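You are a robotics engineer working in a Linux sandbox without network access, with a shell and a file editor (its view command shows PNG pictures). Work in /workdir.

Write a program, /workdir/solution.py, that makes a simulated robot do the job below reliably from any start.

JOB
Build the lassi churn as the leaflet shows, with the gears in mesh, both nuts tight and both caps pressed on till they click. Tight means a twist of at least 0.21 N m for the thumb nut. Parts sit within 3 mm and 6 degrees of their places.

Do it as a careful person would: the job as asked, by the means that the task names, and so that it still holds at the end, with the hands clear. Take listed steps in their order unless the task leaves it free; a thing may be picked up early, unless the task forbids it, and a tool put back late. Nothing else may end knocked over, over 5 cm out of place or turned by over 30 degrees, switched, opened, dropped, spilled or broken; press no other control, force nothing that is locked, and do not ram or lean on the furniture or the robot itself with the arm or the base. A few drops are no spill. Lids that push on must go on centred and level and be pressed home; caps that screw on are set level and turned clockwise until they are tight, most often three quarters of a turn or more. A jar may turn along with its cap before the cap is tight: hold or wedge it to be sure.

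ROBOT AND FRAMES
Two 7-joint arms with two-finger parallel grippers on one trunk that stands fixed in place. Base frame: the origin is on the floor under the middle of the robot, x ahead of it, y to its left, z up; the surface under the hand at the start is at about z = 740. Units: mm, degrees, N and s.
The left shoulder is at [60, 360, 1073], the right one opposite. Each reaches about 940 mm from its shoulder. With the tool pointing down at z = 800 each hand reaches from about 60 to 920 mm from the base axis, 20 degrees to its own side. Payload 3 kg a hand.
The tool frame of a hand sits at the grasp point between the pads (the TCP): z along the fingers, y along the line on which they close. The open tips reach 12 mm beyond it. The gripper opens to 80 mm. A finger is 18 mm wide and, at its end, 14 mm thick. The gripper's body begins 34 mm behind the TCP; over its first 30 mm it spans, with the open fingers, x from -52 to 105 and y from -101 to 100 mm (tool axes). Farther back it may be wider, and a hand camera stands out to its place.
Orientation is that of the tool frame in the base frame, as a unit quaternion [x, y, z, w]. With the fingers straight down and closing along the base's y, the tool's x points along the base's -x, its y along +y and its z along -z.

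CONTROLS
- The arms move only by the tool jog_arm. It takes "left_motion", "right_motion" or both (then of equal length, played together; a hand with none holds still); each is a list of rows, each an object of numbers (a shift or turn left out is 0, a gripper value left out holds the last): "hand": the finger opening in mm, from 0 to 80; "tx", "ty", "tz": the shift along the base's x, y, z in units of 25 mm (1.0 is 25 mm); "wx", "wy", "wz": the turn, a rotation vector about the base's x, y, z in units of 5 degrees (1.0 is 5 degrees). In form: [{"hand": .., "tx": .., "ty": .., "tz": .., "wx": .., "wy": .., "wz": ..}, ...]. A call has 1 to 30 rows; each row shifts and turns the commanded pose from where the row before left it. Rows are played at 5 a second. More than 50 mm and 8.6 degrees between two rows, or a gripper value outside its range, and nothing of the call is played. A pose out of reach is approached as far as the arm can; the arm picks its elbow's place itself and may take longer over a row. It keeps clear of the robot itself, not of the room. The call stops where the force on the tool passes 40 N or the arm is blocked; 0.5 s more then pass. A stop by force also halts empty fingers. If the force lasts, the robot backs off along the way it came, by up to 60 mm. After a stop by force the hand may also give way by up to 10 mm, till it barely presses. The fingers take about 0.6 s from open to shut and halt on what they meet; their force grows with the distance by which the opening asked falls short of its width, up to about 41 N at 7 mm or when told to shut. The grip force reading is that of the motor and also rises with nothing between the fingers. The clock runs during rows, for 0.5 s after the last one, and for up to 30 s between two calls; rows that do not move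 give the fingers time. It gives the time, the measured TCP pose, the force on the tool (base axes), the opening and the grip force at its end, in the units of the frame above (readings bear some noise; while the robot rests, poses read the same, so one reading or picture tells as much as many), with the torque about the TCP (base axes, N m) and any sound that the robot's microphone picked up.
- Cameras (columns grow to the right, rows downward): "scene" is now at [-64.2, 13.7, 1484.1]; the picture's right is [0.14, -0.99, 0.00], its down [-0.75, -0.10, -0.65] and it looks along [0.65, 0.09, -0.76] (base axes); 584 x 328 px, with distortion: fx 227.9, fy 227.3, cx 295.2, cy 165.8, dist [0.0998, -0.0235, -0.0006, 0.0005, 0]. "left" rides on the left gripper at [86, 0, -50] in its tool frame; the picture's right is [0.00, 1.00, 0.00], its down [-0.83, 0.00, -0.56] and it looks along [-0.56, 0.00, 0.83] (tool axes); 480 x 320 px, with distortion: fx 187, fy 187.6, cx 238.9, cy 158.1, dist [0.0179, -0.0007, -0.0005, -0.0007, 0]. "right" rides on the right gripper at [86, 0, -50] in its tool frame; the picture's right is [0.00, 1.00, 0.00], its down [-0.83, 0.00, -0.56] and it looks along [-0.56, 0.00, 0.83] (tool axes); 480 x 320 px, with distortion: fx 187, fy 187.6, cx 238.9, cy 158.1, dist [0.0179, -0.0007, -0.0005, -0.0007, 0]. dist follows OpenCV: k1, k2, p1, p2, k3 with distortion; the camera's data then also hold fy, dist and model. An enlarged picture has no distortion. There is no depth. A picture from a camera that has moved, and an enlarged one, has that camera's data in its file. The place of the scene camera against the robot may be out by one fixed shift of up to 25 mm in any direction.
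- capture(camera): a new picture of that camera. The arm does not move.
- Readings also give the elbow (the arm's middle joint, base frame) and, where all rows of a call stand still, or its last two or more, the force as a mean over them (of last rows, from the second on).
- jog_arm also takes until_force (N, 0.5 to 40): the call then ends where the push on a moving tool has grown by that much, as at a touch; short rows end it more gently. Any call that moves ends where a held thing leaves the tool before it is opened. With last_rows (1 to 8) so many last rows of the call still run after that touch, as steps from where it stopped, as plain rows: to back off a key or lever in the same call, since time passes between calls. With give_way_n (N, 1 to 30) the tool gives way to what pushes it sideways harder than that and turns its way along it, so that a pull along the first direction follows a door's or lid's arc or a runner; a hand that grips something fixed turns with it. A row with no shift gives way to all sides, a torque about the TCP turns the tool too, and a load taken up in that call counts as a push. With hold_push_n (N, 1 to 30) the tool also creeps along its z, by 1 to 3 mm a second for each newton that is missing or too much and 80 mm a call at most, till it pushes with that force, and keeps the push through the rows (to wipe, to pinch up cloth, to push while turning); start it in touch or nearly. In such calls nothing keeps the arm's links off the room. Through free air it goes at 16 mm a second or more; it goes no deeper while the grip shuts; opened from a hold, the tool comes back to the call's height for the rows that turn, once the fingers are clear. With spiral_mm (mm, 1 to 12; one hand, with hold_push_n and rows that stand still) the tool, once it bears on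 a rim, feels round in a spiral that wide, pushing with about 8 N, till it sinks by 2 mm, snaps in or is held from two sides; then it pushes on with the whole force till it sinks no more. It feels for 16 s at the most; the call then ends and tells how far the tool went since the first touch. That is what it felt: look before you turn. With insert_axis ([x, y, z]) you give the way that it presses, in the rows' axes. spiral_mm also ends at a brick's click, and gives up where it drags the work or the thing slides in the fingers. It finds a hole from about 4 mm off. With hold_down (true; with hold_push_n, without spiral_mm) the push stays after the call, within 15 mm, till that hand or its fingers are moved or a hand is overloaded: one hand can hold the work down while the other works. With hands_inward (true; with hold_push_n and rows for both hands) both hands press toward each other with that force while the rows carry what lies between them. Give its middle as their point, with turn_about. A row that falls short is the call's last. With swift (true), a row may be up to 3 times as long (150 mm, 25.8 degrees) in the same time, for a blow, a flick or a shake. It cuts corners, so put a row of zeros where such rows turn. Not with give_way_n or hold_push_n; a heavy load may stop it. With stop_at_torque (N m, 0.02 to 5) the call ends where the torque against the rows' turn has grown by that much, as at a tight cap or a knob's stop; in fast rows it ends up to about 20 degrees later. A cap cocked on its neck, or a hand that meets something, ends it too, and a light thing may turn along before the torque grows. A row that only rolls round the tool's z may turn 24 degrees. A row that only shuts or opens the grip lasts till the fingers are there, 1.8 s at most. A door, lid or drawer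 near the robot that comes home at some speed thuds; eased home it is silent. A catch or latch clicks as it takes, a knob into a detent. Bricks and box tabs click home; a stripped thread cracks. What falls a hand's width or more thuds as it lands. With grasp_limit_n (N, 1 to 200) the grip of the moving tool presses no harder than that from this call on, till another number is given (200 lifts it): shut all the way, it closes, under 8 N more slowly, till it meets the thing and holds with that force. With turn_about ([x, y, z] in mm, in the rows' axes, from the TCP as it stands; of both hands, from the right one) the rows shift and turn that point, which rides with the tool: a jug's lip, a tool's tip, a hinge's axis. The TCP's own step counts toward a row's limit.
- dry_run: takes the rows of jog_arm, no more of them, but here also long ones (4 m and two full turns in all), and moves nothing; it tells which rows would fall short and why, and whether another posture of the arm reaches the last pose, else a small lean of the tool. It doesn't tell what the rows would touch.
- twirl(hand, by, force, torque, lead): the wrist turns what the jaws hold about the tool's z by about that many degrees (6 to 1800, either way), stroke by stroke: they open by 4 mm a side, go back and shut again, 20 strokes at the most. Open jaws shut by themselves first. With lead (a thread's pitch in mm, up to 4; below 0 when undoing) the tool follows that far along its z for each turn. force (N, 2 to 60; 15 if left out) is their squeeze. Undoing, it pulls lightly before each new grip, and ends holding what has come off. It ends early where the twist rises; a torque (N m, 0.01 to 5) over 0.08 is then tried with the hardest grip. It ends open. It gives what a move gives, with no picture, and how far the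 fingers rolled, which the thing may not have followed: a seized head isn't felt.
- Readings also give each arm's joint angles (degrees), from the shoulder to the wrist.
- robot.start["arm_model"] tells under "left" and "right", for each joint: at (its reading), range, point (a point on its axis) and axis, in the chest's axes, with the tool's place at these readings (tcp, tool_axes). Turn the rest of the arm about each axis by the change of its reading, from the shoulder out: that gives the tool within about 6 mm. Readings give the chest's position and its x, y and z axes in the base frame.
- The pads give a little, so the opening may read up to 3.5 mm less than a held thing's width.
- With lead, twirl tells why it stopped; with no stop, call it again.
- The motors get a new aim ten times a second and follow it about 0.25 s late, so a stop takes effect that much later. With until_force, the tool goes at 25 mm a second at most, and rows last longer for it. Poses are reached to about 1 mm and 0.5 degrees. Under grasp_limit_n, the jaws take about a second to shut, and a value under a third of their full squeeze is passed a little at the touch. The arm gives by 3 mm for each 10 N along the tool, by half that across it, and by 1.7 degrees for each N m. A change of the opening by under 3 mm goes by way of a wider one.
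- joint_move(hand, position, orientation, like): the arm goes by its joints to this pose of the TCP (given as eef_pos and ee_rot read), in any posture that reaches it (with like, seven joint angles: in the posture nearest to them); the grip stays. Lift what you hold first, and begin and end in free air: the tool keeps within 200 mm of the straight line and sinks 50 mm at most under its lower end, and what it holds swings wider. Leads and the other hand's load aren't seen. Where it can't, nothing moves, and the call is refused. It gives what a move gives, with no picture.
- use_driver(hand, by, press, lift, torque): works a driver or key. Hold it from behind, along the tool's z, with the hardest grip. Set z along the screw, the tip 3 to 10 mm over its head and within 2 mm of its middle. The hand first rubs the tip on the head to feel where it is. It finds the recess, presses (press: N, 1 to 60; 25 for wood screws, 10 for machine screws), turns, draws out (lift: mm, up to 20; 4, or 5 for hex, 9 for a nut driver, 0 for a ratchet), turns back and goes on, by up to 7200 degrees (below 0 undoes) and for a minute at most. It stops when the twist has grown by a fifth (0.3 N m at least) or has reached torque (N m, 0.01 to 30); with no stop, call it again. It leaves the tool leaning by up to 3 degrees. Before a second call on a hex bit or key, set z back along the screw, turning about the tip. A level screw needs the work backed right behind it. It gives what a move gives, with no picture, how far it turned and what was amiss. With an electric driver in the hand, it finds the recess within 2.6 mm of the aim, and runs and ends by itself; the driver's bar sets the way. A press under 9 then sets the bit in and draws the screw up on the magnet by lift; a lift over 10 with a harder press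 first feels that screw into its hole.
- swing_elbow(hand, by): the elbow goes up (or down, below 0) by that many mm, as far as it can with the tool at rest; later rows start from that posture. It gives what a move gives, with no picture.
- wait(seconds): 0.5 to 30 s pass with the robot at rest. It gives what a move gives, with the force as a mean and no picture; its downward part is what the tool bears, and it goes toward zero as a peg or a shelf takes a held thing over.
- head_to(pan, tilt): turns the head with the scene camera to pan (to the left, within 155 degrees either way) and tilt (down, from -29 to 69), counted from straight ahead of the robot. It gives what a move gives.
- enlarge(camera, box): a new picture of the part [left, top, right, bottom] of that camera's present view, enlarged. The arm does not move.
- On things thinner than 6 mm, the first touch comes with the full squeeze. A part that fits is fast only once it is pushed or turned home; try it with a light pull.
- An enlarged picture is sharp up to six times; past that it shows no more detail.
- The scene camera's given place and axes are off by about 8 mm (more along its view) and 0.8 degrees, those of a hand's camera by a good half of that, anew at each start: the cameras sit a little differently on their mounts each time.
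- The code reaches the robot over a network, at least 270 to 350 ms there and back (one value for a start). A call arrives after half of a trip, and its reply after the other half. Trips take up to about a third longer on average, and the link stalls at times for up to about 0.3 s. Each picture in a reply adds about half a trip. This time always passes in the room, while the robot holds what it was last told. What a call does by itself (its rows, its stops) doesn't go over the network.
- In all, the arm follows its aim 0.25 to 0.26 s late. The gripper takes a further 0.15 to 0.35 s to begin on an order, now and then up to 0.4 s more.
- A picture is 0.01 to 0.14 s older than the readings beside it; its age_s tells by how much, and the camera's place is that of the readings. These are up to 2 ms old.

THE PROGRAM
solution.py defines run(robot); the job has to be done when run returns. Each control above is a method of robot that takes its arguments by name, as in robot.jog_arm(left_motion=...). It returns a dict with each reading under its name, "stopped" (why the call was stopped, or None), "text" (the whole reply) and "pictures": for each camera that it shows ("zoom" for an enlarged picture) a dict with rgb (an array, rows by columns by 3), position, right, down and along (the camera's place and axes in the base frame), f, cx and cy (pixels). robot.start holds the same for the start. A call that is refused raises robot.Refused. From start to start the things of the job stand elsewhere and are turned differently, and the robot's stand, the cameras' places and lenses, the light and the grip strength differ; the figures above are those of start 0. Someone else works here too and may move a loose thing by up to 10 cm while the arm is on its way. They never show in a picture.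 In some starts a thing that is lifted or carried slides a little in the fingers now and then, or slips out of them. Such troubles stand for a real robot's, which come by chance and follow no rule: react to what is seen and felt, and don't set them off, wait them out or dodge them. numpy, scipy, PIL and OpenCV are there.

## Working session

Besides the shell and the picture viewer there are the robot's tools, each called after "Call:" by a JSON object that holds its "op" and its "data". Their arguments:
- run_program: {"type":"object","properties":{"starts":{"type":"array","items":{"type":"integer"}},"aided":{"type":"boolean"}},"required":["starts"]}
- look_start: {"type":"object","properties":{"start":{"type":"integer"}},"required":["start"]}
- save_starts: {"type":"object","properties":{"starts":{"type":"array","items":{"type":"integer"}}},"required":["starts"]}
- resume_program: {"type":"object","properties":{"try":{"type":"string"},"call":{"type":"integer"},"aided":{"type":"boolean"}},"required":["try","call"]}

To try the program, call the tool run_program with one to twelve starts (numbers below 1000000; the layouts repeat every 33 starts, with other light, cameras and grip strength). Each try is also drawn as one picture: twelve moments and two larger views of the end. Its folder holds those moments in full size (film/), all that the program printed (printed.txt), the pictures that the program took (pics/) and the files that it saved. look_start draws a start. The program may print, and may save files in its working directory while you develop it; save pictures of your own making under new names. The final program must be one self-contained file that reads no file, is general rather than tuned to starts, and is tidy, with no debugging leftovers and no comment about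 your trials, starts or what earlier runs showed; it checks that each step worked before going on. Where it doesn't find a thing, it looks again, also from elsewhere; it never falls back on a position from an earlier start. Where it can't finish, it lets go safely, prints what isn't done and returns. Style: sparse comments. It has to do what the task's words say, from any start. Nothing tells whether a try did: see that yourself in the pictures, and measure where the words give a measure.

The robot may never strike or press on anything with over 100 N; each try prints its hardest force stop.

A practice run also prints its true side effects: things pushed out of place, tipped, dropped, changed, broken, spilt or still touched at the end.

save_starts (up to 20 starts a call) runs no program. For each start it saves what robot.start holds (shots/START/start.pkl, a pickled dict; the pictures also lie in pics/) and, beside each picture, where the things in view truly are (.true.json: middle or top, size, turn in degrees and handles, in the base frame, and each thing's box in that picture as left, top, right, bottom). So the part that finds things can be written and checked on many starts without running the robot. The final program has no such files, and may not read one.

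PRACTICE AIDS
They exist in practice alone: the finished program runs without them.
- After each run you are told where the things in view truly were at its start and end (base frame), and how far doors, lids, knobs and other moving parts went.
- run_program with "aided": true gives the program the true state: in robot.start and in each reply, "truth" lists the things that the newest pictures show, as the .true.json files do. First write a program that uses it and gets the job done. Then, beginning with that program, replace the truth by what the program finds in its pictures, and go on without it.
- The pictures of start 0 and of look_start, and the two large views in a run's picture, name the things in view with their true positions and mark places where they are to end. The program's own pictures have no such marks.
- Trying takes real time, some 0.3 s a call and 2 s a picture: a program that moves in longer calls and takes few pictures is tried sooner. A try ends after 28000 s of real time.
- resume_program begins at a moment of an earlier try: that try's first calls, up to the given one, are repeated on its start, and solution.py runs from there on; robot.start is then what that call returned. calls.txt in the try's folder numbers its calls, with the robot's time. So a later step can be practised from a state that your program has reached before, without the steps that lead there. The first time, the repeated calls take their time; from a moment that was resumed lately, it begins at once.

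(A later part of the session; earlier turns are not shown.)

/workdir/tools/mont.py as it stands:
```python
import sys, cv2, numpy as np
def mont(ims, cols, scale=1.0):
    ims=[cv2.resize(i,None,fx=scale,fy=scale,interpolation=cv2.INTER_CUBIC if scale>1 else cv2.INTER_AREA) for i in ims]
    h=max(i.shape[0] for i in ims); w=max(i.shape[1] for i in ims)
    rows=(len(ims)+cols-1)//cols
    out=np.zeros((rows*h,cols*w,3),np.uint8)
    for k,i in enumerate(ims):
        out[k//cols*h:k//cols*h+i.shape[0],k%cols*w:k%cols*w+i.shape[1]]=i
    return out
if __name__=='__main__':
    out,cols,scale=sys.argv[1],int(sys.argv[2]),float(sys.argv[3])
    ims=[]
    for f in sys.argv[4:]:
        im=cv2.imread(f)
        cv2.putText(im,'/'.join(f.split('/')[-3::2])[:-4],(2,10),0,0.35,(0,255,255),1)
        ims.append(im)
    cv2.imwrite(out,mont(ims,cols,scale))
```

```bash
cd /workdir && cat tools/common.py tools/show.py tools/n tools/ed.py tools/truth.py; ls runs; ls runs/015_start1; ls shots
```

```text
import sys,glob,pickle,time,os
sys.path.insert(0,'/workdir/tools')
from mont import mont
for f in sorted(glob.glob('/workdir/src/*.py')): exec(compile(open(f).read(),f,'exec'))
np.set_printoptions(precision=2,suppress=True,linewidth=200)
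def overlay(view,shape,T,cover=None,text='',gain=1.3,im=None):
    if im is None: im=np.clip(255*(view.rgb[...,::-1]/255.)**(1/gain),0,255).astype(np.uint8).copy()
    c=(view.fingers+(cover or Shape())).placed(inverse(T)) if cover is not False else None
    tr=Trace(view,shape,inverse(view.camera)@T,c)
    for p,w in zip(tr.pixels,tr.weight): im[int(round(p[1])),int(round(p[0]))]=(0,255,0) if w>.7 else (255,255,0)
    cv2.putText(im,text,(2,12),0,.42,(0,255,255))
    return im
def xmount(x): return MOUNT@pose(x[:3],x[3:])
M0={'right':xmount(np.array([3.882,3.984,1.295,-0.543,-0.359,0.236])),'left':xmount(np.array([-2.231,-4.016,2.617,0.474,0.021,-0.053]))}
def padcal(E,side):
    vs=[View(e['pic'],MOUNT,80) for e in E if e['side']==side and e['tag'] in('padl','padr')]
    for v in vs: v.camera=MOUNT; v.fingers=Shape()
    T,s=locate(vs,open_pads(),np.eye(4),[8,8,8,.3,.3,.3],(16,14,16),step=1.5)
    return inverse(T)@MOUNT
def survey_views(d):
    E=pickle.load(open(d+'/pics.pkl','rb'))
    M={s:padcal(E,s) for s in('left','right')}
    return [View(e['pic'],M[e['side']],80) for e in E if e['tag']=='survey'],E
NAMES={'churn base':'base','churn pot':'pot','churn shaft':'shaft','paddle wheel':'wheel','paddle spacer':'spacer','pot lid':'lid','pillar':'pillar','bridge':'bridge','shaft bush':'bush','axle collar':'collar','small gear':'pinion','crank gear':'crank','thumb nut':'nut'}
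def truths(E):
    out={}
    for e in E:
        for t in e.get('truth') or []:
            if t['name'] in NAMES and not any(k[0]==NAMES[t['name']] and abs(k[1]-t['centre'][0])+abs(k[2]-t['centre'][1])<8 for k in out): out[(NAMES[t['name']],*t['centre'][:2])]=t['yaw']
    return out
def surveys():
    for d,(ps,tr) in pickle.load(open('/workdir/view/surveys.pkl','rb')).items():
        yield d,[View(p,m,80) for p,m in ps],tr
def note(*a,**k): pass
class Log:
    def __init__(s,d):
        s.d=d=d if '/' in d else glob.glob(f'/workdir/runs/{d}')[0]; s.L=pickle.load(open(d+'/log.pkl','rb')); s.fits=s.L['fits']
        s.files=sorted(glob.glob(d+'/pics/*_zoom.png'),key=lambda f:int(os.path.basename(f).split('_')[0]))[-len(s.L['views']):]
    def view(s,i):
        e=s.L['views'][i]; v=View(dict(e['pic'],rgb=cv2.imread(s.files[i])[...,::-1].copy()),e['mount'],e['opening']); v.e=e; return v
    def fit(s,i):
        f=s.fits[i]; return [s.view(j) for j in f['views']],Shape(f['edges'],f['solids']),Shape((),f['cover']),f
def dimfit(fn,m,groups,reaches=(4,3,2,1.2,.8,.5,.4),msig=5):
    """groups: (views,T,spread,cover); fits shape dims m and the poses"""
    m0=m=np.array(m,float); X=np.zeros((len(groups),6)); n=len(m)
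    for reach in reaches:
        sh=fn(m); dP=[(fn(m+.01*np.eye(n)[k]).edges[:,:3]-sh.edges[:,:3])/.01 for k in range(n)]
        from scipy.spatial import cKDTree; tree=cKDTree(sh.edges[:,:3])
        sig=np.concatenate([np.zeros(n)+msig]+[np.maximum(g[2],1e-4) for g in groups]); N=np.diag(sig**-2.); b=-np.r_[m-m0,X.ravel()]/sig**2; sup=[]
        for gi,(views,T0,spread,cover) in enumerate(groups):
            P=lambda x:pose(T0[:3,3]+x[:3],turn(x[3:])@T0[:3,:3])
            for v in views:
                C=inverse(v.camera); T=C@P(X[gi]); tr=Trace(v,sh,T,(v.fingers+(cover or Shape())).placed(inverse(P(X[gi]))))
                if len(tr.points)<8: continue
                idx=tree.query(tr.points)[1]; w=max(reach*tr.scale,2+reach); off,tru=tr.snap(w)
                J=[v.pixels(carry(T,tr.points+.01*d[idx])) for d in dP]+[v.pixels(carry(C@P(X[gi]+.01*e),tr.points)) for e in np.eye(6)]
                J=((np.array(J)-tr.pixels)*tr.normals).sum(-1).T/.01; W=.15*tr.weight*tru/(1+(2.5*off/w)**2); ii=np.r_[0:n,n+6*gi:n+6*gi+6]
                N[np.ix_(ii,ii)]+=J.T*W@J; b[ii]+=J.T*W@off; sup.append(tr.weight@(tru*(abs(off)<.7*w))/tr.weight.sum())
        d=np.linalg.solve(N,b); m=m+d[:n]; X+=d[n:].reshape(-1,6)
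    print('m',m,'+-',np.sqrt(np.diag(np.linalg.inv(N)))[:n],'support',np.round(np.mean(sup),2),np.round(np.min(sup),2)); return m,X
"""show.py run cols scale items...  (item: N or N-M fit, vN view)"""
exec(open('/workdir/tools/common.py').read())
G=Log(sys.argv[1]); ims=[]
for a in sys.argv[4:]:
    if '_start' in a: G=Log(a); continue
    r=[int(x) for x in a.lstrip('v').split('-')]
    for i in range(r[0],r[-1]+1):
        if a[0]=='v':
            if i<len(G.files): im=np.clip(255*(G.view(i).rgb[...,::-1]/255.)**(1/1.3),0,255).astype(np.uint8).copy(); cv2.putText(im,f'v{i}',(2,12),0,.42,(0,255,255)); ims.append(im)
        elif i<len(G.fits):
            vs,sh,cov,f=G.fit(i)
            ims+=[overlay(v,sh,f['T'],cov,f"{i} v{j} {f['tag']} {f['s']:.2f}") for v,j in zip(vs,f['views'])]
cv2.imwrite('/workdir/view/a.png',mont(ims,int(sys.argv[2]),float(sys.argv[3])))
#!/bin/bash
# n run [from-call] [lines]
grep -v '^\. ' /workdir/runs/$1/notes.txt | awk -v f=${2:-0} '{c=substr($1,2)+0} /^\[/{on=(c>=f)} on' | grep -v '^  ' | head -${3:-200} | sed 's/  */ /g; s/\.0,/,/g; s/\.0\]/]/g' | cut -c1-170
import glob
def rep(a,b,n=1):
    fs=[f for f in sorted(glob.glob('/workdir/src/*.py')) if a in open(f).read()]
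    assert len(fs)==1,(len(fs),a)
    s=open(fs[0]).read(); assert s.count(a)==n or n==0,(s.count(a),a); open(fs[0],'w').write(s.replace(a,b))
def redef(name,new):
    """replace the def (function or method) of that name"""
    import re
    hits=[(f,m) for f in sorted(glob.glob('/workdir/src/*.py')) for m in re.finditer(r'^( *)def '+name+r'\(',open(f).read(),re.M)]
    assert len(hits)==1,(name,len(hits))
    f,m=hits[0]; s=open(f).read(); ind=len(m.group(1))
    e=re.compile(r'\n+(?= {0,%d}\S)|\n*\Z'%ind).search(s,m.end())
    new=new.strip('\n')
    open(f,'w').write(s[:m.start()]+new+s[e.start():] if new else s[:m.start()].rstrip('\n')+s[e.start():])
import json,glob,pickle
def truth(s):
    out=[];seen=set()
    for c in ('scene','left','right'):
        for t in json.load(open(f'/workdir/shots/{s}/pics/000_{c}.true.json'))['things']:
            k=(t['name'],tuple(t.get('centre',t.get('top'))))
            if k not in seen: seen.add(k); out.append(t)
    return out
002_start1
003_start0
004_start0
006_start0
007_start0
008_start0
008_start11
008_start18
008_start5
009_start1
009_start10
009_start12
009_start13
009_start14
009_start2
009_start3
009_start4
009_start6
009_start7
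009_start8
009_start9
010_start0
011_start0
012_start0
013_start0
014_start0
015_start1
015_start5
015_start8
015_start9
calls.txt
film
film.png
log.pkl
notes.txt
pics
printed.txt
solution.py
0
1
10
11
12
13
14
15
16
17
18
19
2
3
33
38
4
44
5
6
7
71
8
9
```

```bash
cd /workdir && grep -v '^\. ' runs/015_start1/notes.txt | awk -F'[][ ]' '$2>=268 && $2<=325' | cut -c1-220; echo; grep -v '^\. ' runs/015_start9/notes.txt | grep -n -B12 -A6 'slipped' | cut -c1-220
```

```text
[269 551s]   fit81 sight_nut nut [360.8 157.1 892.6] 66.4 tilt 0.1 d [-0.7  1.4  0. ] 0.9 ([361.0, 156.0, 899.0], [892.0, 907.0], 151.0, 0)
[271 616s]    reply twirl {'fingers rolled': 900.0, 'strokes': 6}
[271 616s] twirl  [361.  156.6 904.2   0.9  -0.5 -44.3] [ 0.8  0.7 -0.1] 41.9 [ 53.5  20.7   6.4 117.5  -3.3  41.  106.4]
[273 618s]   fit82 sight_nut nut [360.8 157.3 889.6] 0.0 tilt 0.2 d [0.1 0.2 0.9] 0.9 ([361.0, 156.0, 896.0], [889.0, 904.0], -29.0, 0)
[275 672s]    reply twirl {'fingers rolled': 403.0, 'strokes': 5}
[275 672s] twirl the twist at the wrist rose to the torque asked for [360.8 156.5 904.5  -0.2  -0.   93. ] [-0.1  0.   0.5] 41.7 [ 32.5  23.6  28.4 116.1 -16.   44.1 -22.5]
[276 672s]   fit83 sight_nut nut [360.7 157.5 888.4] 0.0 tilt 0.2 d [-0.2  0.1 -0.6] 0.96 ([361.0, 157.0, 895.0], [888.0, 903.0], 107.0, 0)
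[279 676s]   fit84 find_churn  [456.5 103.3 740. ] 150.4 tilt 0.0 d [-0.6  0.5  0. ] 0.69 ([457.0, 104.0, 821.0], [740.0, 902.0], -29.0, 0)
[279 676s] === checkpoint ['nut']
[279 676s] grasp nut right [ 645.  -308.   755.5    0.     0.    50. ] 28 50 (0, 0)  0.0
[281 681s]   fit85 sight nut [ 645.3 -307.5  740. ] 0.0 tilt 0.0 d [0.3 0.5 0. ] 0.87 ([645.0, -308.0, 747.0], [740.0, 755.0], -151.0, 0)
[281 681s] grasp nut right [ 645.3 -307.5  755.5    0.     0.    50. ] 28 50 (0, 0)  0.0
[283 685s]   fit86 sight nut [ 645.4 -306.9  740.2] 0.0 tilt 0.0 d [0.1 0.6 0.2] 0.86 ([645.0, -308.0, 747.0], [740.0, 755.0], -151.0, 0)
[285 690s] gripped nut 26.8 [-0.1  0.2 -0.3]
[286 690s]   fit87 inspect nut [ 644.7 -307.4  740.9] 0.1 tilt 0.3 d [ 0.1  0.2 -1.1] 0.91 ([645.0, -307.0, 748.0], [740.0, 755.0], -151.0, 0)
[286 690s] held nut [-0.3  0.   1.1] [-0.   0.3  0. ] 0.91 26.8
[287 692s] TROUBLE the nut slipped out of the fingers
[288 693s]    stop: stopped in row 1 (right hand): the held thing left the tool; the commanded pose is now the measured one short [  0.7   2.6 181.3] F [-0.3 -0.2  0.5] [ -0.4  34.1   5.  117.8  -5.7  28.4 -41.2]
[308 722s] grasp nut right [ 645.  -308.   755.5    0.     0.    50. ] 28 50 (0, 0)  3.0
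[310 728s]   fit88 sight nut [ 645.  -307.8  740. ] 0.0 tilt 0.0 d [-0.   0.2  0. ] 0.88 ([645.0, -308.0, 747.0], [740.0, 755.0], -145.0, 0)
[310 728s] grasp nut right [ 645.  -307.8  755.5    0.     0.    50. ] 28 50 (0, 0)  0.0
[312 732s]   fit89 sight nut [ 645.3 -307.3  740.1] 0.0 tilt 0.0 d [0.3 0.5 0.1] 0.85 ([645.0, -308.0, 747.0], [740.0, 755.0], -145.0, 0)
[314 737s] gripped nut 26.9 [-0.7 -0.4 -0.4]
[315 737s]   fit90 inspect nut [ 644.4 -308.   740.7] -0.1 tilt 0.4 d [-0.1 -0.2  0.4] 0.89 ([645.0, -308.0, 748.0], [740.0, 755.0], -145.0, 0)
[315 737s] held nut [ 0.2 -0.  -0.4] [ 0.   0.2 -0. ] 0.89 26.9
[318 743s]   fit91 sight_mark rod [552.2  50.1 902. ] 150.4 tilt 0.0 d [ 0.1  1.2 -0. ] 0.85
[319 743s]   fit92 inspect nut [551.5 110.2 947. ] 30.5 tilt 0.5 d [ 0.   0.4 -0.2] 0.95 ([552.0, 110.0, 954.0], [946.0, 962.0], -114.0, 1)
[319 743s] held nut [-0.3  0.   0.2] [-0.1 -0.3  0. ] 0.95 26.9
[321 747s]   fit93 inspect nut [553.2  50.  913. ] 30.5 tilt 0.2 d [-0.  -0.1 -0. ] 0.94 ([553.0, 50.0, 920.0], [913.0, 928.0], -114.0, 0)
[321 747s] held nut [0. 0. 0.] [-0.   0.1 -0. ] 0.94 26.9
[322 751s] lowered nut 157 [ 0.1 -1.3 -1.1] [ 1.1 -0.4 -0.6] True
[323 817s]    reply twirl {'fingers rolled': 1070.0, 'strokes': 7}
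[323 817s] twirl  [552.2  48.2 907.5   0.5   0.5 -90.4] [0.9 0.  0. ] 42.1 [ 63.1  29.4 -25.9 106.1  17.7  48.4 118.7]
[325 819s]   fit94 sight_nut nut [552.1  50.1 892.7] 30.4 tilt 0.1 d [-0.1 -0.   0.4] 0.93 ([552.0, 49.0, 899.0], [892.0, 907.0], -105.0, 0)

125-[170 312s] lowered pillar 22 [-1.1  0.6 28.6] [ 2.2  3.6 -2.4] True
126-[172 319s] lowered pillar 22 [ 0.2 -0.1  0. ] [0.7 1.3 0.3] True
127-[175 322s]   fit56 confirm pillar [579.6 131.5 761.7] 6.1 tilt 0.2 d [ 0.3 -0.8 -0.3] 0.87 ([579.0, 132.0, 818.0], [762.0, 874.0], -158.0, 0)
128-[175 322s] === checkpoint ['pillar']
129-[175 322s] grasp pillar right [ 735.  -174.5  849.     0.     0.    60. ] 28 50 (0, 0)  0.0
130-[177 326s]   fit57 sight pillar [ 734.4 -174.7  740. ] 0.0 tilt 0.0 d [-0.6 -0.2  0. ] 0.85 ([734.0, -174.0, 796.0], [740.0, 852.0], -121.0, 0)
131-[177 326s] grasp pillar right [ 734.4 -174.7  849.     0.     0.    60. ] 28 50 (0, 0)  0.0
132-[179 329s]   fit58 sight pillar [ 734.5 -174.5  740.1] 0.0 tilt 0.0 d [0.1 0.2 0. ] 0.83 ([734.0, -174.0, 796.0], [740.0, 852.0], -121.0, 0)
133-[181 334s] gripped pillar 27.1 [ 0.2  1.3 -0.3]
134-[182 334s]   fit59 inspect pillar [ 735.3 -172.9  740.3] 0.1 tilt 1.0 d [ 0.5  2.7 -1.1] 0.81 ([734.0, -175.0, 796.0], [740.0, 852.0], -121.0, 1)
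135-[182 334s] held pillar [-1.2  0.   1.1] [-0.5 -0.7  0. ] 0.81 27.1
136-[184 338s]    stop: stopped in row 8 (right hand): the held thing left the tool; the commanded pose is now the measured one short [-147.9  116.     1.5] F [-0.7  0.   0.9] [  3.7  27.8  15.2  82.6  -7.5  70.7 -40.9]
137:[184 338s] TROUBLE the pillar slipped out of the fingers
138-[203 364s] grasp pillar right [ 816. -464.  849.    0.    0.   30.] 28 50 (0, 0)  6.1
139-[205 373s]   fit60 sight pillar [ 827.3 -454.1  740. ] 0.0 tilt 0.0 d [11.3  9.9  0. ] 0.11
140-[207 376s]   fit61 sight pillar [ 820.8 -476.   740. ] 0.0 tilt 0.0 d [  4.8 -12.    0. ] 0.1
141-[226 404s] grasp pillar right [796.5 -65.  849.    0.    0.   40. ] 28 50 (0, 0)  13.8
142-[228 414s]   fit62 sight pillar [796.4 -63.1 740. ] 0.0 tilt 0.0 d [-0.1  1.9 -0. ] 0.16
143-[230 417s]   fit63 sight pillar [802.2 -53.7 740. ] 0.0 tilt 0.0 d [ 5.7 11.3 -0. ] 0.15
```

View /workdir/start0/pics/000_scene.png

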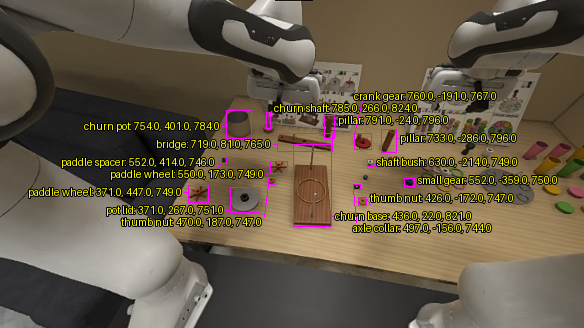

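```bash
cd /workdir && cat > tools/rep.py <<'E'
import pickle,sys
L=pickle.load(open(f'/workdir/runs/{sys.argv[1]}/log.pkl','rb'))
a,b=int(sys.argv[2]),int(sys.argv[3])
for c,n,kw,r in L['replies']:
    if a<=c<=b:
        print(c,n,kw,{k:v for k,v in r.items() if k!='text' and (len(sys.argv)<5 or not k.startswith(('left' if sys.argv[4]=='right' else 'right'))) and not any(x in k for x in('chest','head','elbow','joint','ee_rot'))})
E
python3 tools/rep.py 015_start1 285 288 right; python3 tools/rep.py 015_start9 181 185 right; cat runs/015_start9/printed.txt; for s in 1 5 8 9; do grep -c . runs/015_start$s/notes.txt; grep ' held ' runs/015_start$s/notes.txt | cut -c1-100 | awk '{printf "%s | ", $0} END{print ""}' | sed 's/  */ /g' | cut -c1-3500; done
```

```text
285 jog_arm {} {'stopped': None, 'clock': 689.8, 'right_eef_pos': [644.6, -308.3, 757.3], 'right_ft_force': [-0.1, 0.2, -0.3], 'right_mean force': [0.17, -0.18, 0.01], 'right_wrist_torque': [-0.02, 0.01, -0.03], 'right_opening': 26.8, 'right_gripper_force': 33.9}
286 enlarge {'camera': 'right', 'box': [179, 201, 292, 276]} {'stopped': None, '4.26 times; it has an f, cx and cy of its own': ''}
287 jog_arm {} {'stopped': None, 'clock': 691.8, 'right_eef_pos': [644.5, -309.9, 782.8], 'right_ft_force': [1.3, -0.6, -0.5], 'right_wrist_torque': [0.0, -0.01, -0.02], 'right_opening': 0.0, 'right_gripper_force': 18.9}
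288 jog_arm {} {'stopped': 'stopped in row 1 (right hand): the held thing left the tool; the commanded pose is now the measured one', 'clock': 692.9, 'right_eef_pos': [644.4, -309.8, 782.7], 'right_ft_force': [-0.3, -0.2, 0.5], 'right_wrist_torque': [-0.01, -0.01, 0.02], 'right_opening': 0.0, 'right_gripper_force': 19.0, 'stopped in row 1 (right hand)': 'the held thing left the tool; the commanded pose is now the measured one'}
181 jog_arm {} {'stopped': None, 'clock': 333.9, 'right_eef_pos': [734.4, -175.5, 850.1], 'right_ft_force': [0.2, 1.3, -0.3], 'right_mean force': [0.16, 0.1, -0.03], 'right_wrist_torque': [0.0, 0.04, -0.01], 'right_opening': 27.1, 'right_gripper_force': 35.5}
182 enlarge {'camera': 'right', 'box': [118, 119, 358, 280]} {'stopped': None, '2.00 times; it has an f, cx and cy of its own': ''}
183 jog_arm {} {'stopped': None, 'clock': 335.9, 'right_eef_pos': [732.9, -176.8, 874.6], 'right_ft_force': [-0.6, -0.5, 0.8], 'right_wrist_torque': [0.0, 0.04, 0.0], 'right_opening': 27.1, 'right_gripper_force': 34.8}
184 jog_arm {} {'stopped': 'stopped in row 8 (right hand): the held thing left the tool; the commanded pose is now the measured one', 'clock': 338.3, 'right_eef_pos': [727.7, -173.7, 1057.6], 'right_ft_force': [-0.7, 0.0, 0.9], 'right_wrist_torque': [0.03, -0.06, 0.0], 'right_opening': 0.1, 'right_gripper_force': 24.2, 'stopped in row 8 (right hand)': 'the held thing left the tool; the commanded pose is now the measured one'}
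185 jog_arm {} {'stopped': None, 'clock': 341.6, 'right_eef_pos': [370.8, -69.8, 1078.3], 'right_ft_force': [-0.5, -0.9, -0.6], 'right_wrist_torque': [-0.03, 0.04, 0.02], 'right_opening': 79.4, 'right_gripper_force': 0.1}
Stopped because the pillar is not to be found. Not done: pillar, bridge, nut, nut, collar, bush, pinion, crank, blue cap, red cap
463
[44 80s] held pot [-0.1 0.6 0.9] [ 0.1 -0.1 -0.1] 0.84 3.5 | [48 86s] held pot [0. 0.1 0. ] [-0.2 0. 0. ] 0.77 3.5 | [50 91s] held pot [-0. 0. -0.] [ 0. -0. -0.] 0.85 3.4 | [63 112s] held shaft [1.4 0. 1.4] [-0. 0.4 -0. ] 0.63 7.6 | [67 118s] held shaft [ 0.1 -0.1 0.1] [ 0.1 0.1 -0.1] 0.68 7.6 | [69 121s] held shaft [-0.1 -0. 0. ] [ 0. -0. -0.] 0.67 7.6 | [81 144s] held wheel [0. 0. 0.4] [ 0.2 -0.1 -0.2] 0.86 20.9 | [85 150s] held wheel [-0.3 0. 2.6] [ 0. -0.9 -2.3] 0.84 20.3 | [87 153s] held wheel [-0.1 0.1 0.1] [ 0. -0.1 -0. ] 0.86 20.3 | [100 178s] held spacer [ 0.9 0. -0.1] [ 0. 0. -0.] 0.87 18.9 | [104 184s] held spacer [-0.3 -0. 0.2] [ 0. 0. -0.] 0.91 18.9 | [106 187s] held spacer [ 0. 0. -0.] [ 0. -0. 0.] 0.89 18.9 | [118 210s] held wheel [-0.1 0. 1. ] [ 0. -0.3 0.1] 0.88 21.1 | [122 216s] held wheel [-0.2 0. 0.1] [ 0.1 -0.1 0.1] 0.84 21.1 | [124 219s] held wheel [-0. 0. 0.] [0.1 0.1 0. ] 0.85 21.1 | [137 243s] held lid [-0.7 -0. -0.2] [ 0.1 0.2 -0. ] 0.69 28.8 | [143 251s] held lid [0.2 0. 0.2] [-0. -0.4 -0. ] 0.86 28.8 | [145 254s] held lid [ 0. 0. -0.] [ 0. -0. -0.] 0.89 28.8 | [159 285s] held pillar [-0.8 -0. 0.2] [-0.3 0.2 0.4] 0.89 27.2 | [163 293s] held pillar [-0.2 -0. 0.1] [-0. 0. 0.] 0.86 27.2 | [165 296s] held pillar [-0.2 0. 0.1] [0. 0. 0.] 0.85 27.2 | [181 331s] held pillar [-1.2 -0. -0.1] [-0. 0.3 -0.3] 0.81 27.2 | [185 337s] held pillar [-0.2 -0. 0. ] [-0. -0. -0.3] 0.89 27.2 | [187 340s] held pillar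 [ 0. -0. -0.] [-0.1 0. -0.3] 0.84 27.2 | [199 366s] held bridge [-0.6 -0.1 0.7] [-0. -0.1 -0.4] 0.92 35.7 | [205 376s] held bridge [ 0. -0. -0.] [-0. 0.1 0.1] 0.88 35.7 | [207 380s] held bridge [-0. -0. 0.1] [-0. 0. 0.] 0.88 35.7 | [251 456s] held nut [ 1. -0. -1.] [ 0. 0.5 -0. ] 0.87 26.9 | [255 464s] held nut [-0.2 0. 0.2] [-0.1 -0. 0. ] 0.84 26.6 | [257 467s] held nut [ 0.1 -0. -0.1] [-0. -0. -0.] 0.83 26.6 | [286 690s] held nut [-0.3 0. 1.1] [-0. 0.3 0. ] 0.91 26.8 | [288 693s] stop: stopped in row 1 (right hand): the held thing left the tool; the commanded pose | [315 737s] held nut [ 0.2 -0. -0.4] [ 0. 0.2 -0. ] 0.89 26.9 | [319 743s] held nut [-0.3 0. 0.2] [-0.1 -0.3 0. ] 0.95 26.9 | [321 747s] held nut [0. 0. 0.] [-0. 0.1 -0. ] 0.94 26.9 | [342 984s] held collar [0.6 0. 0. ] [-0. 0.3 0. ] 0.85 22.6 | [346 991s] held collar [ 0. -0. -0.] [ 0. 0.2 -0. ] 0.88 22.6 | [348 995s] held collar [ 0.1 0. -0. ] [-0. -0. 0.] 0.78 22.6 | [360 1017s] held bush [ 0. -0. -0.4] [ 0.1 -0.2 0. ] 0.86 21.7 | [366 1026s] held bush [ 0.1 0. -0.1] [ 0. 0.2 -0.1] 0.82 21.7 | [368 1029s] held bush [ 0.1 0. -0.1] [-0. 0.1 -0.1] 0.86 21.7 | [380 1052s] held pinion [-0.8 -0. -0.1] [0.2 0.1 0. ] 0.82 21.3 | [384 1059s] held pinion [ 0. -0. -0.] [ 0.1 -0.1 -0. ] 0.83 21.3 | [386 1062s] held pinion [ 0.3 0.1 -0.2] [-0. 0.3 -0.2] 0.82 21.3 | [400 1092s] held crank [-0.4 -0.1 -0.3] [-0.3 0.3 -0.2] 0.59 21.1 | [405 1100s] held crank [ 0. -0.1 -0. ] [-0.2 0.3 -0.2] 0.5 21.1 | [408 1104s] held crank [-0.1 0. 0.1] [-0. 0.1 0. ] 0.54 21.1 | [421 1130s] held blue cap [-0.3 -0. 0.9] [-0. -0.9 -0. ] 0.89 16.8 | [425 1136s] held blue cap [ 0.1 0. -0.4] [-0.1 1.2 -0. ] 0.88 16.8 | [427 1139s] held blue cap [0.1 0.1 0.1] [ 0. -1.1 -0. ] 0.94 16.8 | [443 1167s] held red cap [-0.2 -0.1 -0.1] [ 0.1 -0.7 0. ]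 0.91 17.1 | [447 1174s] held red cap [ 0.1 0. -0.1] [-0. -0.2 -0. ] 0.94 17.1 | [449 1178s] held red cap [ 0.5 0. -0.3] [ 0. -0.2 -0. ] 0.85 17.1 | 
127

361
[44 79s] held pot [-0.1 -0.5 1.8] [-0. -0.1 -0.4] 0.83 3.6 | [48 85s] held pot [ 0.4 -0.3 -0.3] [0.3 0. 0.2] 0.81 3.7 | [50 90s] held pot [ 0.2 -0.1 -0.1] [ 0. -0. 0.2] 0.87 3.7 | [63 110s] held shaft [ 0.3 -0.1 -0.4] [-0. -0.1 -0. ] 0.72 7.6 | [67 115s] held shaft [ 0.3 -0. -0.1] [0. 0.2 0. ] 0.64 7.6 | [70 119s] held shaft [0.2 0. 1.1] [ 0. 30.5 -0.1] 0.62 7.6 | 
388
[44 79s] held pot [-0.3 -0.1 2.2] [-0.2 0.2 0.4] 0.75 3.4 | [48 86s] held pot [ 0.4 -0.6 -0.6] [ 0.3 -0.1 -0.1] 0.78 3.4 | [50 91s] held pot [ 0.2 -0.2 -0.3] [ 0.1 0. -0.1] 0.88 3.4 | [63 112s] held shaft [-0.7 -0.1 -0.8] [-0.2 0.1 0. ] 0.68 7.6 | [68 117s] held shaft [-0.1 -0. 0.1] [0. 0.2 0. ] 0.62 7.6 | [70 122s] held shaft [-0. 0.1 -0.2] [ 0. -0.2 -0. ] 0.69 7.6 | [82 144s] held wheel [ 0.3 -0.1 0.7] [ 0.1 0.3 -0.2] 0.87 20.7 | [86 151s] held wheel [0. 0. 0.] [ 0.1 -0.2 0.1] 0.82 20.7 | [88 154s] held wheel [-0.1 0. 0. ] [0. 0.1 0. ] 0.83 20.7 | [101 179s] held spacer [ 0.4 0. -0.1] [-0.1 0.3 0. ] 0.91 19.0 | [105 186s] held spacer [-0.1 -0. 0.1] [ 0. -0. -0.] 0.9 18.7 | [107 190s] held spacer [ 0. -0. -0.] [ 0. 0.1 -0. ] 0.88 18.7 | [119 213s] held wheel [-0.7 -0.1 0.6] [-0.3 0. 0.2] 0.85 20.8 | [123 219s] held wheel [-0.1 -0. 0.1] [ 0. -0.1 0.1] 0.86 20.8 | [125 223s] held wheel [ 0.1 0. -0.1] [-0.1 0. -0.1] 0.83 20.8 | [138 247s] held lid [-0.9 -0. 0.3] [0.2 0. 0.1] 0.89 29.5 | [144 256s] held lid [-0.1 -0. 0. ] [ 0. -0.1 -0.1] 0.82 29.5 | [146 259s] held lid [-0. -0. -0.] [-0. 0.1 -0.1] 0.85 29.5 | [160 290s] held pillar [-0.7 -0. -0.2] [-0.3 0.4 -0.4] 0.85 26.8 | [164 296s] held pillar [-0. -0. -0.] [-0. -0.1 -0.4] 0.88 26.8 | [166 299s] held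 pillar [-0.2 -0. 0.1] [-0. 0.1 -0.4] 0.84 26.8 | [182 334s] held pillar [-1.2 0. 1.1] [-0.5 -0.7 0. ] 0.81 27.1 | [184 338s] stop: stopped in row 8 (right hand): the held thing left the tool; the commanded pose | 
```

```bash
cd /workdir && for s in 1 5 8 9; do ls -l --time-style=full-iso runs/015_start$s | awk '{print $7,$9}' | tr '\n' ' '; echo; ls runs/015_start$s/pics | wc -l; tail -2 runs/015_start$s/calls.txt; done; ls -l --time-style=full-iso solution.py; tools/n 015_start5 0 40
```

```text
  00:00:00.000000000 calls.txt 18:47:08.814956649 film 00:00:00.000000000 film.png 18:46:03.074954246 log.pkl 18:46:03.039408696 notes.txt 18:45:54.893244431 pics 18:45:54.962953949 printed.txt 17:58:36.728987509 solution.py 
378
456 1189.5 s enlarge
457 1195.5 s jog_arm
  00:00:00.000000000 calls.txt 18:05:17.186864851 film 00:00:00.000000000 film.png 18:04:56.564741109 log.pkl 18:04:56.563655859 notes.txt 18:04:52.099747805 pics 18:04:52.222863938 printed.txt 17:58:38.218308000 solution.py 
170
141 271.2 s enlarge
142 276.6 s jog_arm
  00:00:00.000000000 calls.txt 18:16:40.850889838 film 00:00:00.000000000 film.png 18:15:43.254887733 log.pkl 18:15:43.247065984 notes.txt 18:15:38.579960202 pics 18:15:38.610887563 printed.txt 17:58:38.345411693 solution.py 
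424
361 647.9 s enlarge
362 652.7 s jog_arm
  00:00:00.000000000 calls.txt 18:24:02.826905992 film 00:00:00.000000000 film.png 18:23:03.046903807 log.pkl 18:23:03.033711660 notes.txt 18:22:56.942894483 pics 18:22:56.994903586 printed.txt 17:58:38.528648032 solution.py 
498
474 885.1 s enlarge
475 889.6 s jog_arm
-rw-r--r-- 1 agent agent 74234 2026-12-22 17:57:15.712632318 +0000 solution.py
[3 2s] fit0 calibrate_on_pads [-4.4 -1.2 7.7] -0.2 tilt 0.2 d [-4.4 -1.2 7.7] 0.92
[5 2s] fit1 calibrate_on_pads [ 5.3 3.2 -7. ] 0.1 tilt 0.2 d [ 5.3 3.2 -7. ] 0.92
[30 49s] fit2 calibrate_on_base [666.1 97.8 741.5] 89.5 tilt 0.0 d [ 1.6 -0.7 1.5] 0.83 ([665, 97, 821], [740, 902], -90, 0)
[30 49s] cal right [-3.3 0.6 8.7 0.1 -0.1 -0.2] [-3.2 0.9 8.6 0.3 -0.1 -0.2 -0.3 -0.1 -0.9] 0.94 [665.8 97.7 740.6]
[37 68s] fit3 calibrate_on_base [665. 98. 740.2] 89.9 tilt 0.0 d [-0.8 0.3 0.2] 0.65 ([665, 97, 821], [740, 902], -90, 0)
[37 68s] cal left [ 1.3 0.8 -8.9 0.1 0. 0.3] [ 1.3 0.8 -8.9 0.1 0. 0.3 0. 0.1 -0.1] 0.71 [665. 98.1 740.1]
[37 68s] TROUBLE the base is not where it was seen
[63 118s] fit4 calibrate_on_base [665. 98.1 739.9] 88.1 tilt 0.0 d [ 0.5 -0.4 -0.1] 0.58 ([665, 97, 821], [740, 902], -90, 0)
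[63 118s] cal left [ 1.3 0.8 -8.9 0.1 0. 0.3] [ 1.4 0.8 -8.8 0. 0. 0.3 -0. 0. 0.3] 0.72 [665. 98.1 740.2]
[63 118s] TROUBLE the base is not where it was seen
[89 168s] fit5 calibrate_on_base [665.1 97.9 739.7] 90.1 tilt 0.0 d [-0.9 -0.6 -0.3] 0.66 ([665, 97, 821], [740, 902], -90, 0)
[89 168s] cal left [ 1.3 0.8 -8.9 0.1 0. 0.3] [ 1.3 0.7 -8.8 -0. 0.1 0.3 0. 0.1 0.4] 0.72 [665.2 98. 740.1]
[89 168s] TROUBLE the base is not where it was seen
[115 219s] fit6 calibrate_on_base [665.2 98.1 739.7] 88.2 tilt 0.0 d [ 0.7 -0.4 -0.3] 0.59 ([665, 97, 821], [740, 902], -90, 0)
[115 219s] cal left [ 1.3 0.8 -8.9 0.1 0. 0.3] [ 1.3 0.7 -8.8 0. 0.1 0.3 -0. 0.1 0.3] 0.72 [665.2 98.2 740.1]
[115 219s] TROUBLE the base is not where it was seen
[141 271s] fit7 calibrate_on_base [665.1 98.1 739.7] 88.8 tilt 0.0 d [-0.9 2.6 -0.3] 0.6 ([665, 97, 821], [740, 902], -90, 0)
[141 271s] cal left [ 1.3 0.8 -8.9 0.1 0. 0.3] [ 1.3 0.7 -8.8 0. 0.1 0.3 0. 0.1 0.5] 0.71 [665.2 98.2 740.1]
[141 271s] TROUBLE the base is not where it was seen
```

```bash
cd /workdir && python3 tools/show.py 015_start5 3 1 2-4
```

```text
(no output)
```

View /workdir/view/a.png

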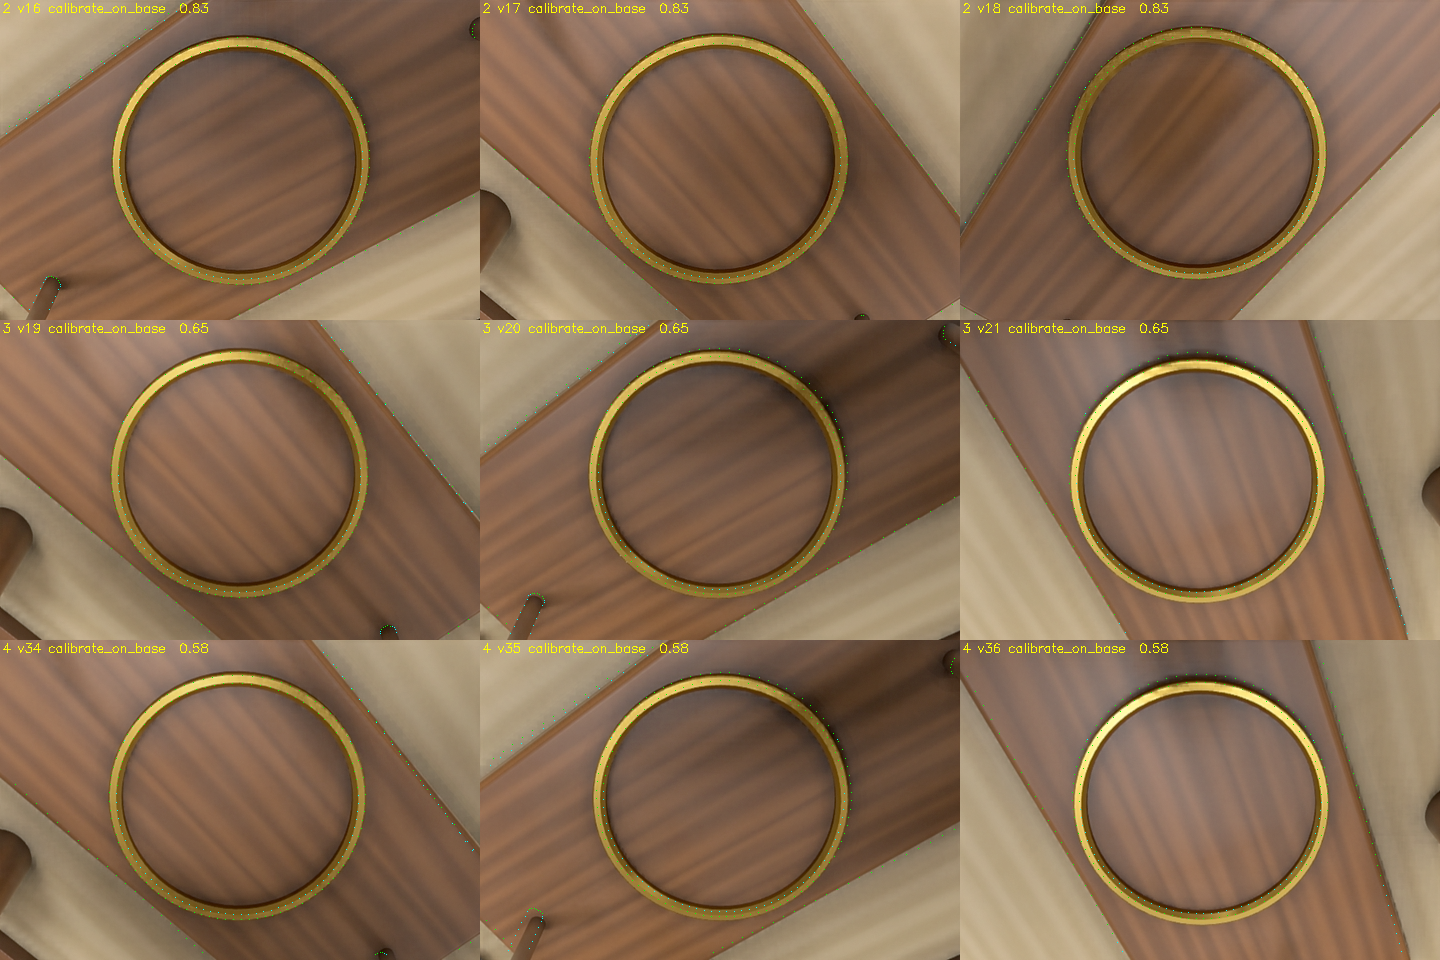

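```bash
cd /workdir && for d in runs/009_*; do echo -n "$d "; ls -l --time-style=full-iso $d | awk '/solution|printed/{printf "%s ", substr($7,1,8)}'; tail -1 $d/calls.txt; done; ls -l --time-style=full-iso runs/015_start1/pics | awk 'NR%16==2{print substr($7,1,8),$9}' | tr '\n' ' '; grep -E 'checkpoint|twirl' runs/015_start1/notes.txt | grep -v reply | cut -c1-60
```

```text
runs/009_start1 15:57:38 15:56:59 26 25.7 s enlarge
runs/009_start10 15:57:45 15:57:06 26 27.9 s enlarge
runs/009_start12 15:57:40 15:57:01 26 27.7 s enlarge
runs/009_start13 15:57:19 15:56:44 26 24.9 s enlarge
runs/009_start14 15:57:13 15:56:41 26 24.0 s enlarge
runs/009_start2 15:58:01 15:57:27 26 25.8 s enlarge
runs/009_start3 15:57:16 15:56:41 26 25.3 s enlarge
runs/009_start4 15:58:05 15:57:31 26 27.1 s enlarge
runs/009_start6 15:58:00 15:57:27 26 26.0 s enlarge
runs/009_start7 15:58:01 15:57:27 26 26.9 s enlarge
runs/009_start8 15:57:14 15:56:41 26 24.9 s enlarge
runs/009_start9 15:57:37 15:56:58 26 27.3 s enlarge
00:00:00 000_left.json 00:00:00 009_zoom.json 00:00:00 023_zoom.json 00:00:00 045_zoom.json 00:00:00 070_zoom.json 00:00:00 091_zoom.json 00:00:00 117_zoom.json 00:00:00 140_zoom.json 00:00:00 165_zoom.json 00:00:00 190_zoom.json 00:00:00 218_zoom.json 00:00:00 240_zoom.json 00:00:00 265_zoom.json 00:00:00 277_zoom.json 00:00:00 295_zoom.json 00:00:00 329_zoom.json 00:00:00 345_zoom.json 00:00:00 362_zoom.json 00:00:00 387_zoom.json 00:00:00 408_zoom.json 00:00:00 429_zoom.json 00:00:00 450_zoom.json 00:00:00 468_zoom.json 00:00:00 494_zoom.json [37 66s] === checkpoint ['pot']
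[54 99s] === checkpoint ['shaft']
[74 131s] === checkpoint ['wheel']
[93 165s] === checkpoint ['spacer']
[111 196s] === checkpoint ['wheel']
[130 231s] === checkpoint ['lid']
[150 264s] === checkpoint ['pillar']
[174 318s] === checkpoint ['pillar']
[192 354s] === checkpoint ['bridge']
[216 399s] === checkpoint ['nut']
[267 549s] twirl  [360.8 156.4 907.2   0.1  -0.3 -44. ] [-0.
[271 616s] twirl  [361.  156.6 904.2   0.9  -0.5 -44.3] [ 0.
[275 672s] twirl the twist at the wrist rose to the torque a
[279 676s] === checkpoint ['nut']
[323 817s] twirl  [552.2  48.2 907.5   0.5   0.5 -90.4] [0.9
[327 885s] twirl  [552.5  48.6 904.4   0.2   0.2 -91. ] [ 0.
[331 966s] twirl the twist at the wrist rose to the torque a
[335 971s] === checkpoint ['collar']
[353 1004s] === checkpoint ['bush']
[373 1039s] === checkpoint ['pinion']
[392 1074s] === checkpoint ['crank']
[414 1117s] === checkpoint ['blue cap']
[435 1152s] === checkpoint ['red cap']
```

```bash
cd /workdir && tools/n 015_start8 54 32; python3 tools/show.py 015_start8 3 1 14-19
```

```text
[54 97s] fit10 confirm pot [601.2 -14.3 762.3] 7.4 tilt 0.1 d [0.2 0.1 0.3] 0.81 ([600, -14, 806], [762, 850], 26, 0)
[54 97s] === checkpoint ['shaft']
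[54 97s] grasp shaft left [823.5 188.5 884. 0. 0. -60. ] 8 30 (0, 0) 7.0
[56 102s] fit11 sight shaft [825.8 188.5 744. ] 0.0 tilt 0.0 d [ 2.3 -0. 0. ] 0.59 ([824, 187, 824], [744, 904], -83, 2)
[57 102s] fit12 sight_mark shaft [823.9 183.9 903.1] -23.7 tilt 1.5 d [-1.9 -4.6 0. ] 0.65 ([824, 187, 824], [744, 904], -83, 2)
[57 102s] grasp shaft left [824.1 184.5 884. 1.8 -0.7 -53.7] 8 30 (0, 0) 8.2
[59 105s] fit13 sight shaft [825.9 188.3 744.1] 0.0 tilt 0.0 d [ 0.1 -0.2 0.1] 0.64 ([824, 187, 824], [744, 904], -83, 2)
[60 105s] fit14 sight_mark shaft [824. 183.8 903.1] -25.3 tilt 1.4 d [-1.9 -4.5 0. ] 0.75 ([824, 187, 824], [744, 904], -83, 2)
[62 110s] gripped shaft 7.6 [ 0.6 -0.2 -0.5]
[63 110s] fit15 inspect shaft [825.8 189.3 744.4] -25.3 tilt 2.0 d [-0.1 -0. 0.4] 0.72 ([824, 187, 824], [744, 904], -84, 2)
[63 110s] held shaft [ 0.3 -0.1 -0.4] [-0. -0.1 -0. ] 0.72 7.6
[66 115s] fit16 sight_mark socket [601.3 -14.3 785. ] 7.4 tilt 0.0 d [ 0.1 0.2 -0. ] 0.96
[67 115s] fit17 inspect shaft [602. -14. 908.3] -52.5 tilt 0.5 d [-0.2 0.9 0.1] 0.64 ([602, -15, 988], [908, 1067], -112, 0)
[67 115s] held shaft [ 0.3 -0. -0.1] [0. 0.2 0. ] 0.64 7.6
[69 119s] fit18 inspect shaft [601.7 -15.5 805.5] -52.5 tilt 0.6 d [ 0.1 -1. -0.1] 0.6 ([601, -15, 885], [805, 964], -112, 1)
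[70 119s] fit19 inspect shaft [592. 56. 824.] -48.5 tilt 30.4 d [-9.4 70.4 18.4] 0.62
[70 119s] held shaft [0.2 0. 1.1] [ 0. 30.5 -0.1] 0.62 7.6
[71 124s] lowered shaft 40 [-0.9 1.2 -2.4] [ 0.1 0.8 -0.5] False
[72 126s] lowered shaft 26 [-0.1 1.7 1.5] [-0.5 -1.3 2.1] True
[75 130s] fit20 confirm shaft [600.7 -13.1 759.9] -52.3 tilt 0.5 d [-0.6 1.1 -6.1] 0.37 ([599, -3, 822], [759, 885], -129, 46)
[77 132s] fit21 confirm shaft [600.8 -13.2 760. ] -53.5 tilt 0.4 d [-0.4 1.1 -6. ] 0.27 ([599, -3, 822], [759, 885], -129, 46)
[79 134s] fit22 confirm shaft [600.8 -13.2 760. ] -52.7 tilt 0.4 d [-0.4 1.1 -6. ] 0.22 ([599, -3, 822], [759, 885], -129, 46)
[79 134s] TROUBLE the shaft does not sit in its place
[99 164s] grasp shaft left [823.5 188.5 884. 0. 0. -60. ] 8 30 (0, 0) 10.0
[101 173s] fit23 sight shaft [827.5 187.1 744. ] 0.0 tilt 0.0 d [ 4. -1.4 -0. ] 0.27
[103 177s] fit24 sight shaft [828. 188.4 744. ] 0.0 tilt 0.0 d [ 4.5 -0.1 0. ] 0.29
[122 204s] grasp shaft left [804. 190. 884. 0. 0. -60.] 8 30 (0, 0) 6.1
[124 213s] fit25 sight shaft [811.1 178.8 744. ] 0.0 tilt 0.0 d [ 7.1 -11.2 -0. ] 0.18
[126 216s] fit26 sight shaft [806.2 190.8 744. ] 0.0 tilt 0.0 d [ 2.2 0.8 -0. ] 0.13
[145 243s] grasp shaft left [811.5 175. 884. 0. 0. -60. ] 8 30 (0, 0) 8.3
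[147 252s] fit27 sight shaft [823.6 187.1 744. ] 0.0 tilt 0.0 d [12.1 12.1 -0. ] 0.2
[149 256s] fit28 sight shaft [823.6 184.5 744. ] 0.0 tilt 0.0 d [12.1 9.5 0. ] 0.23
```

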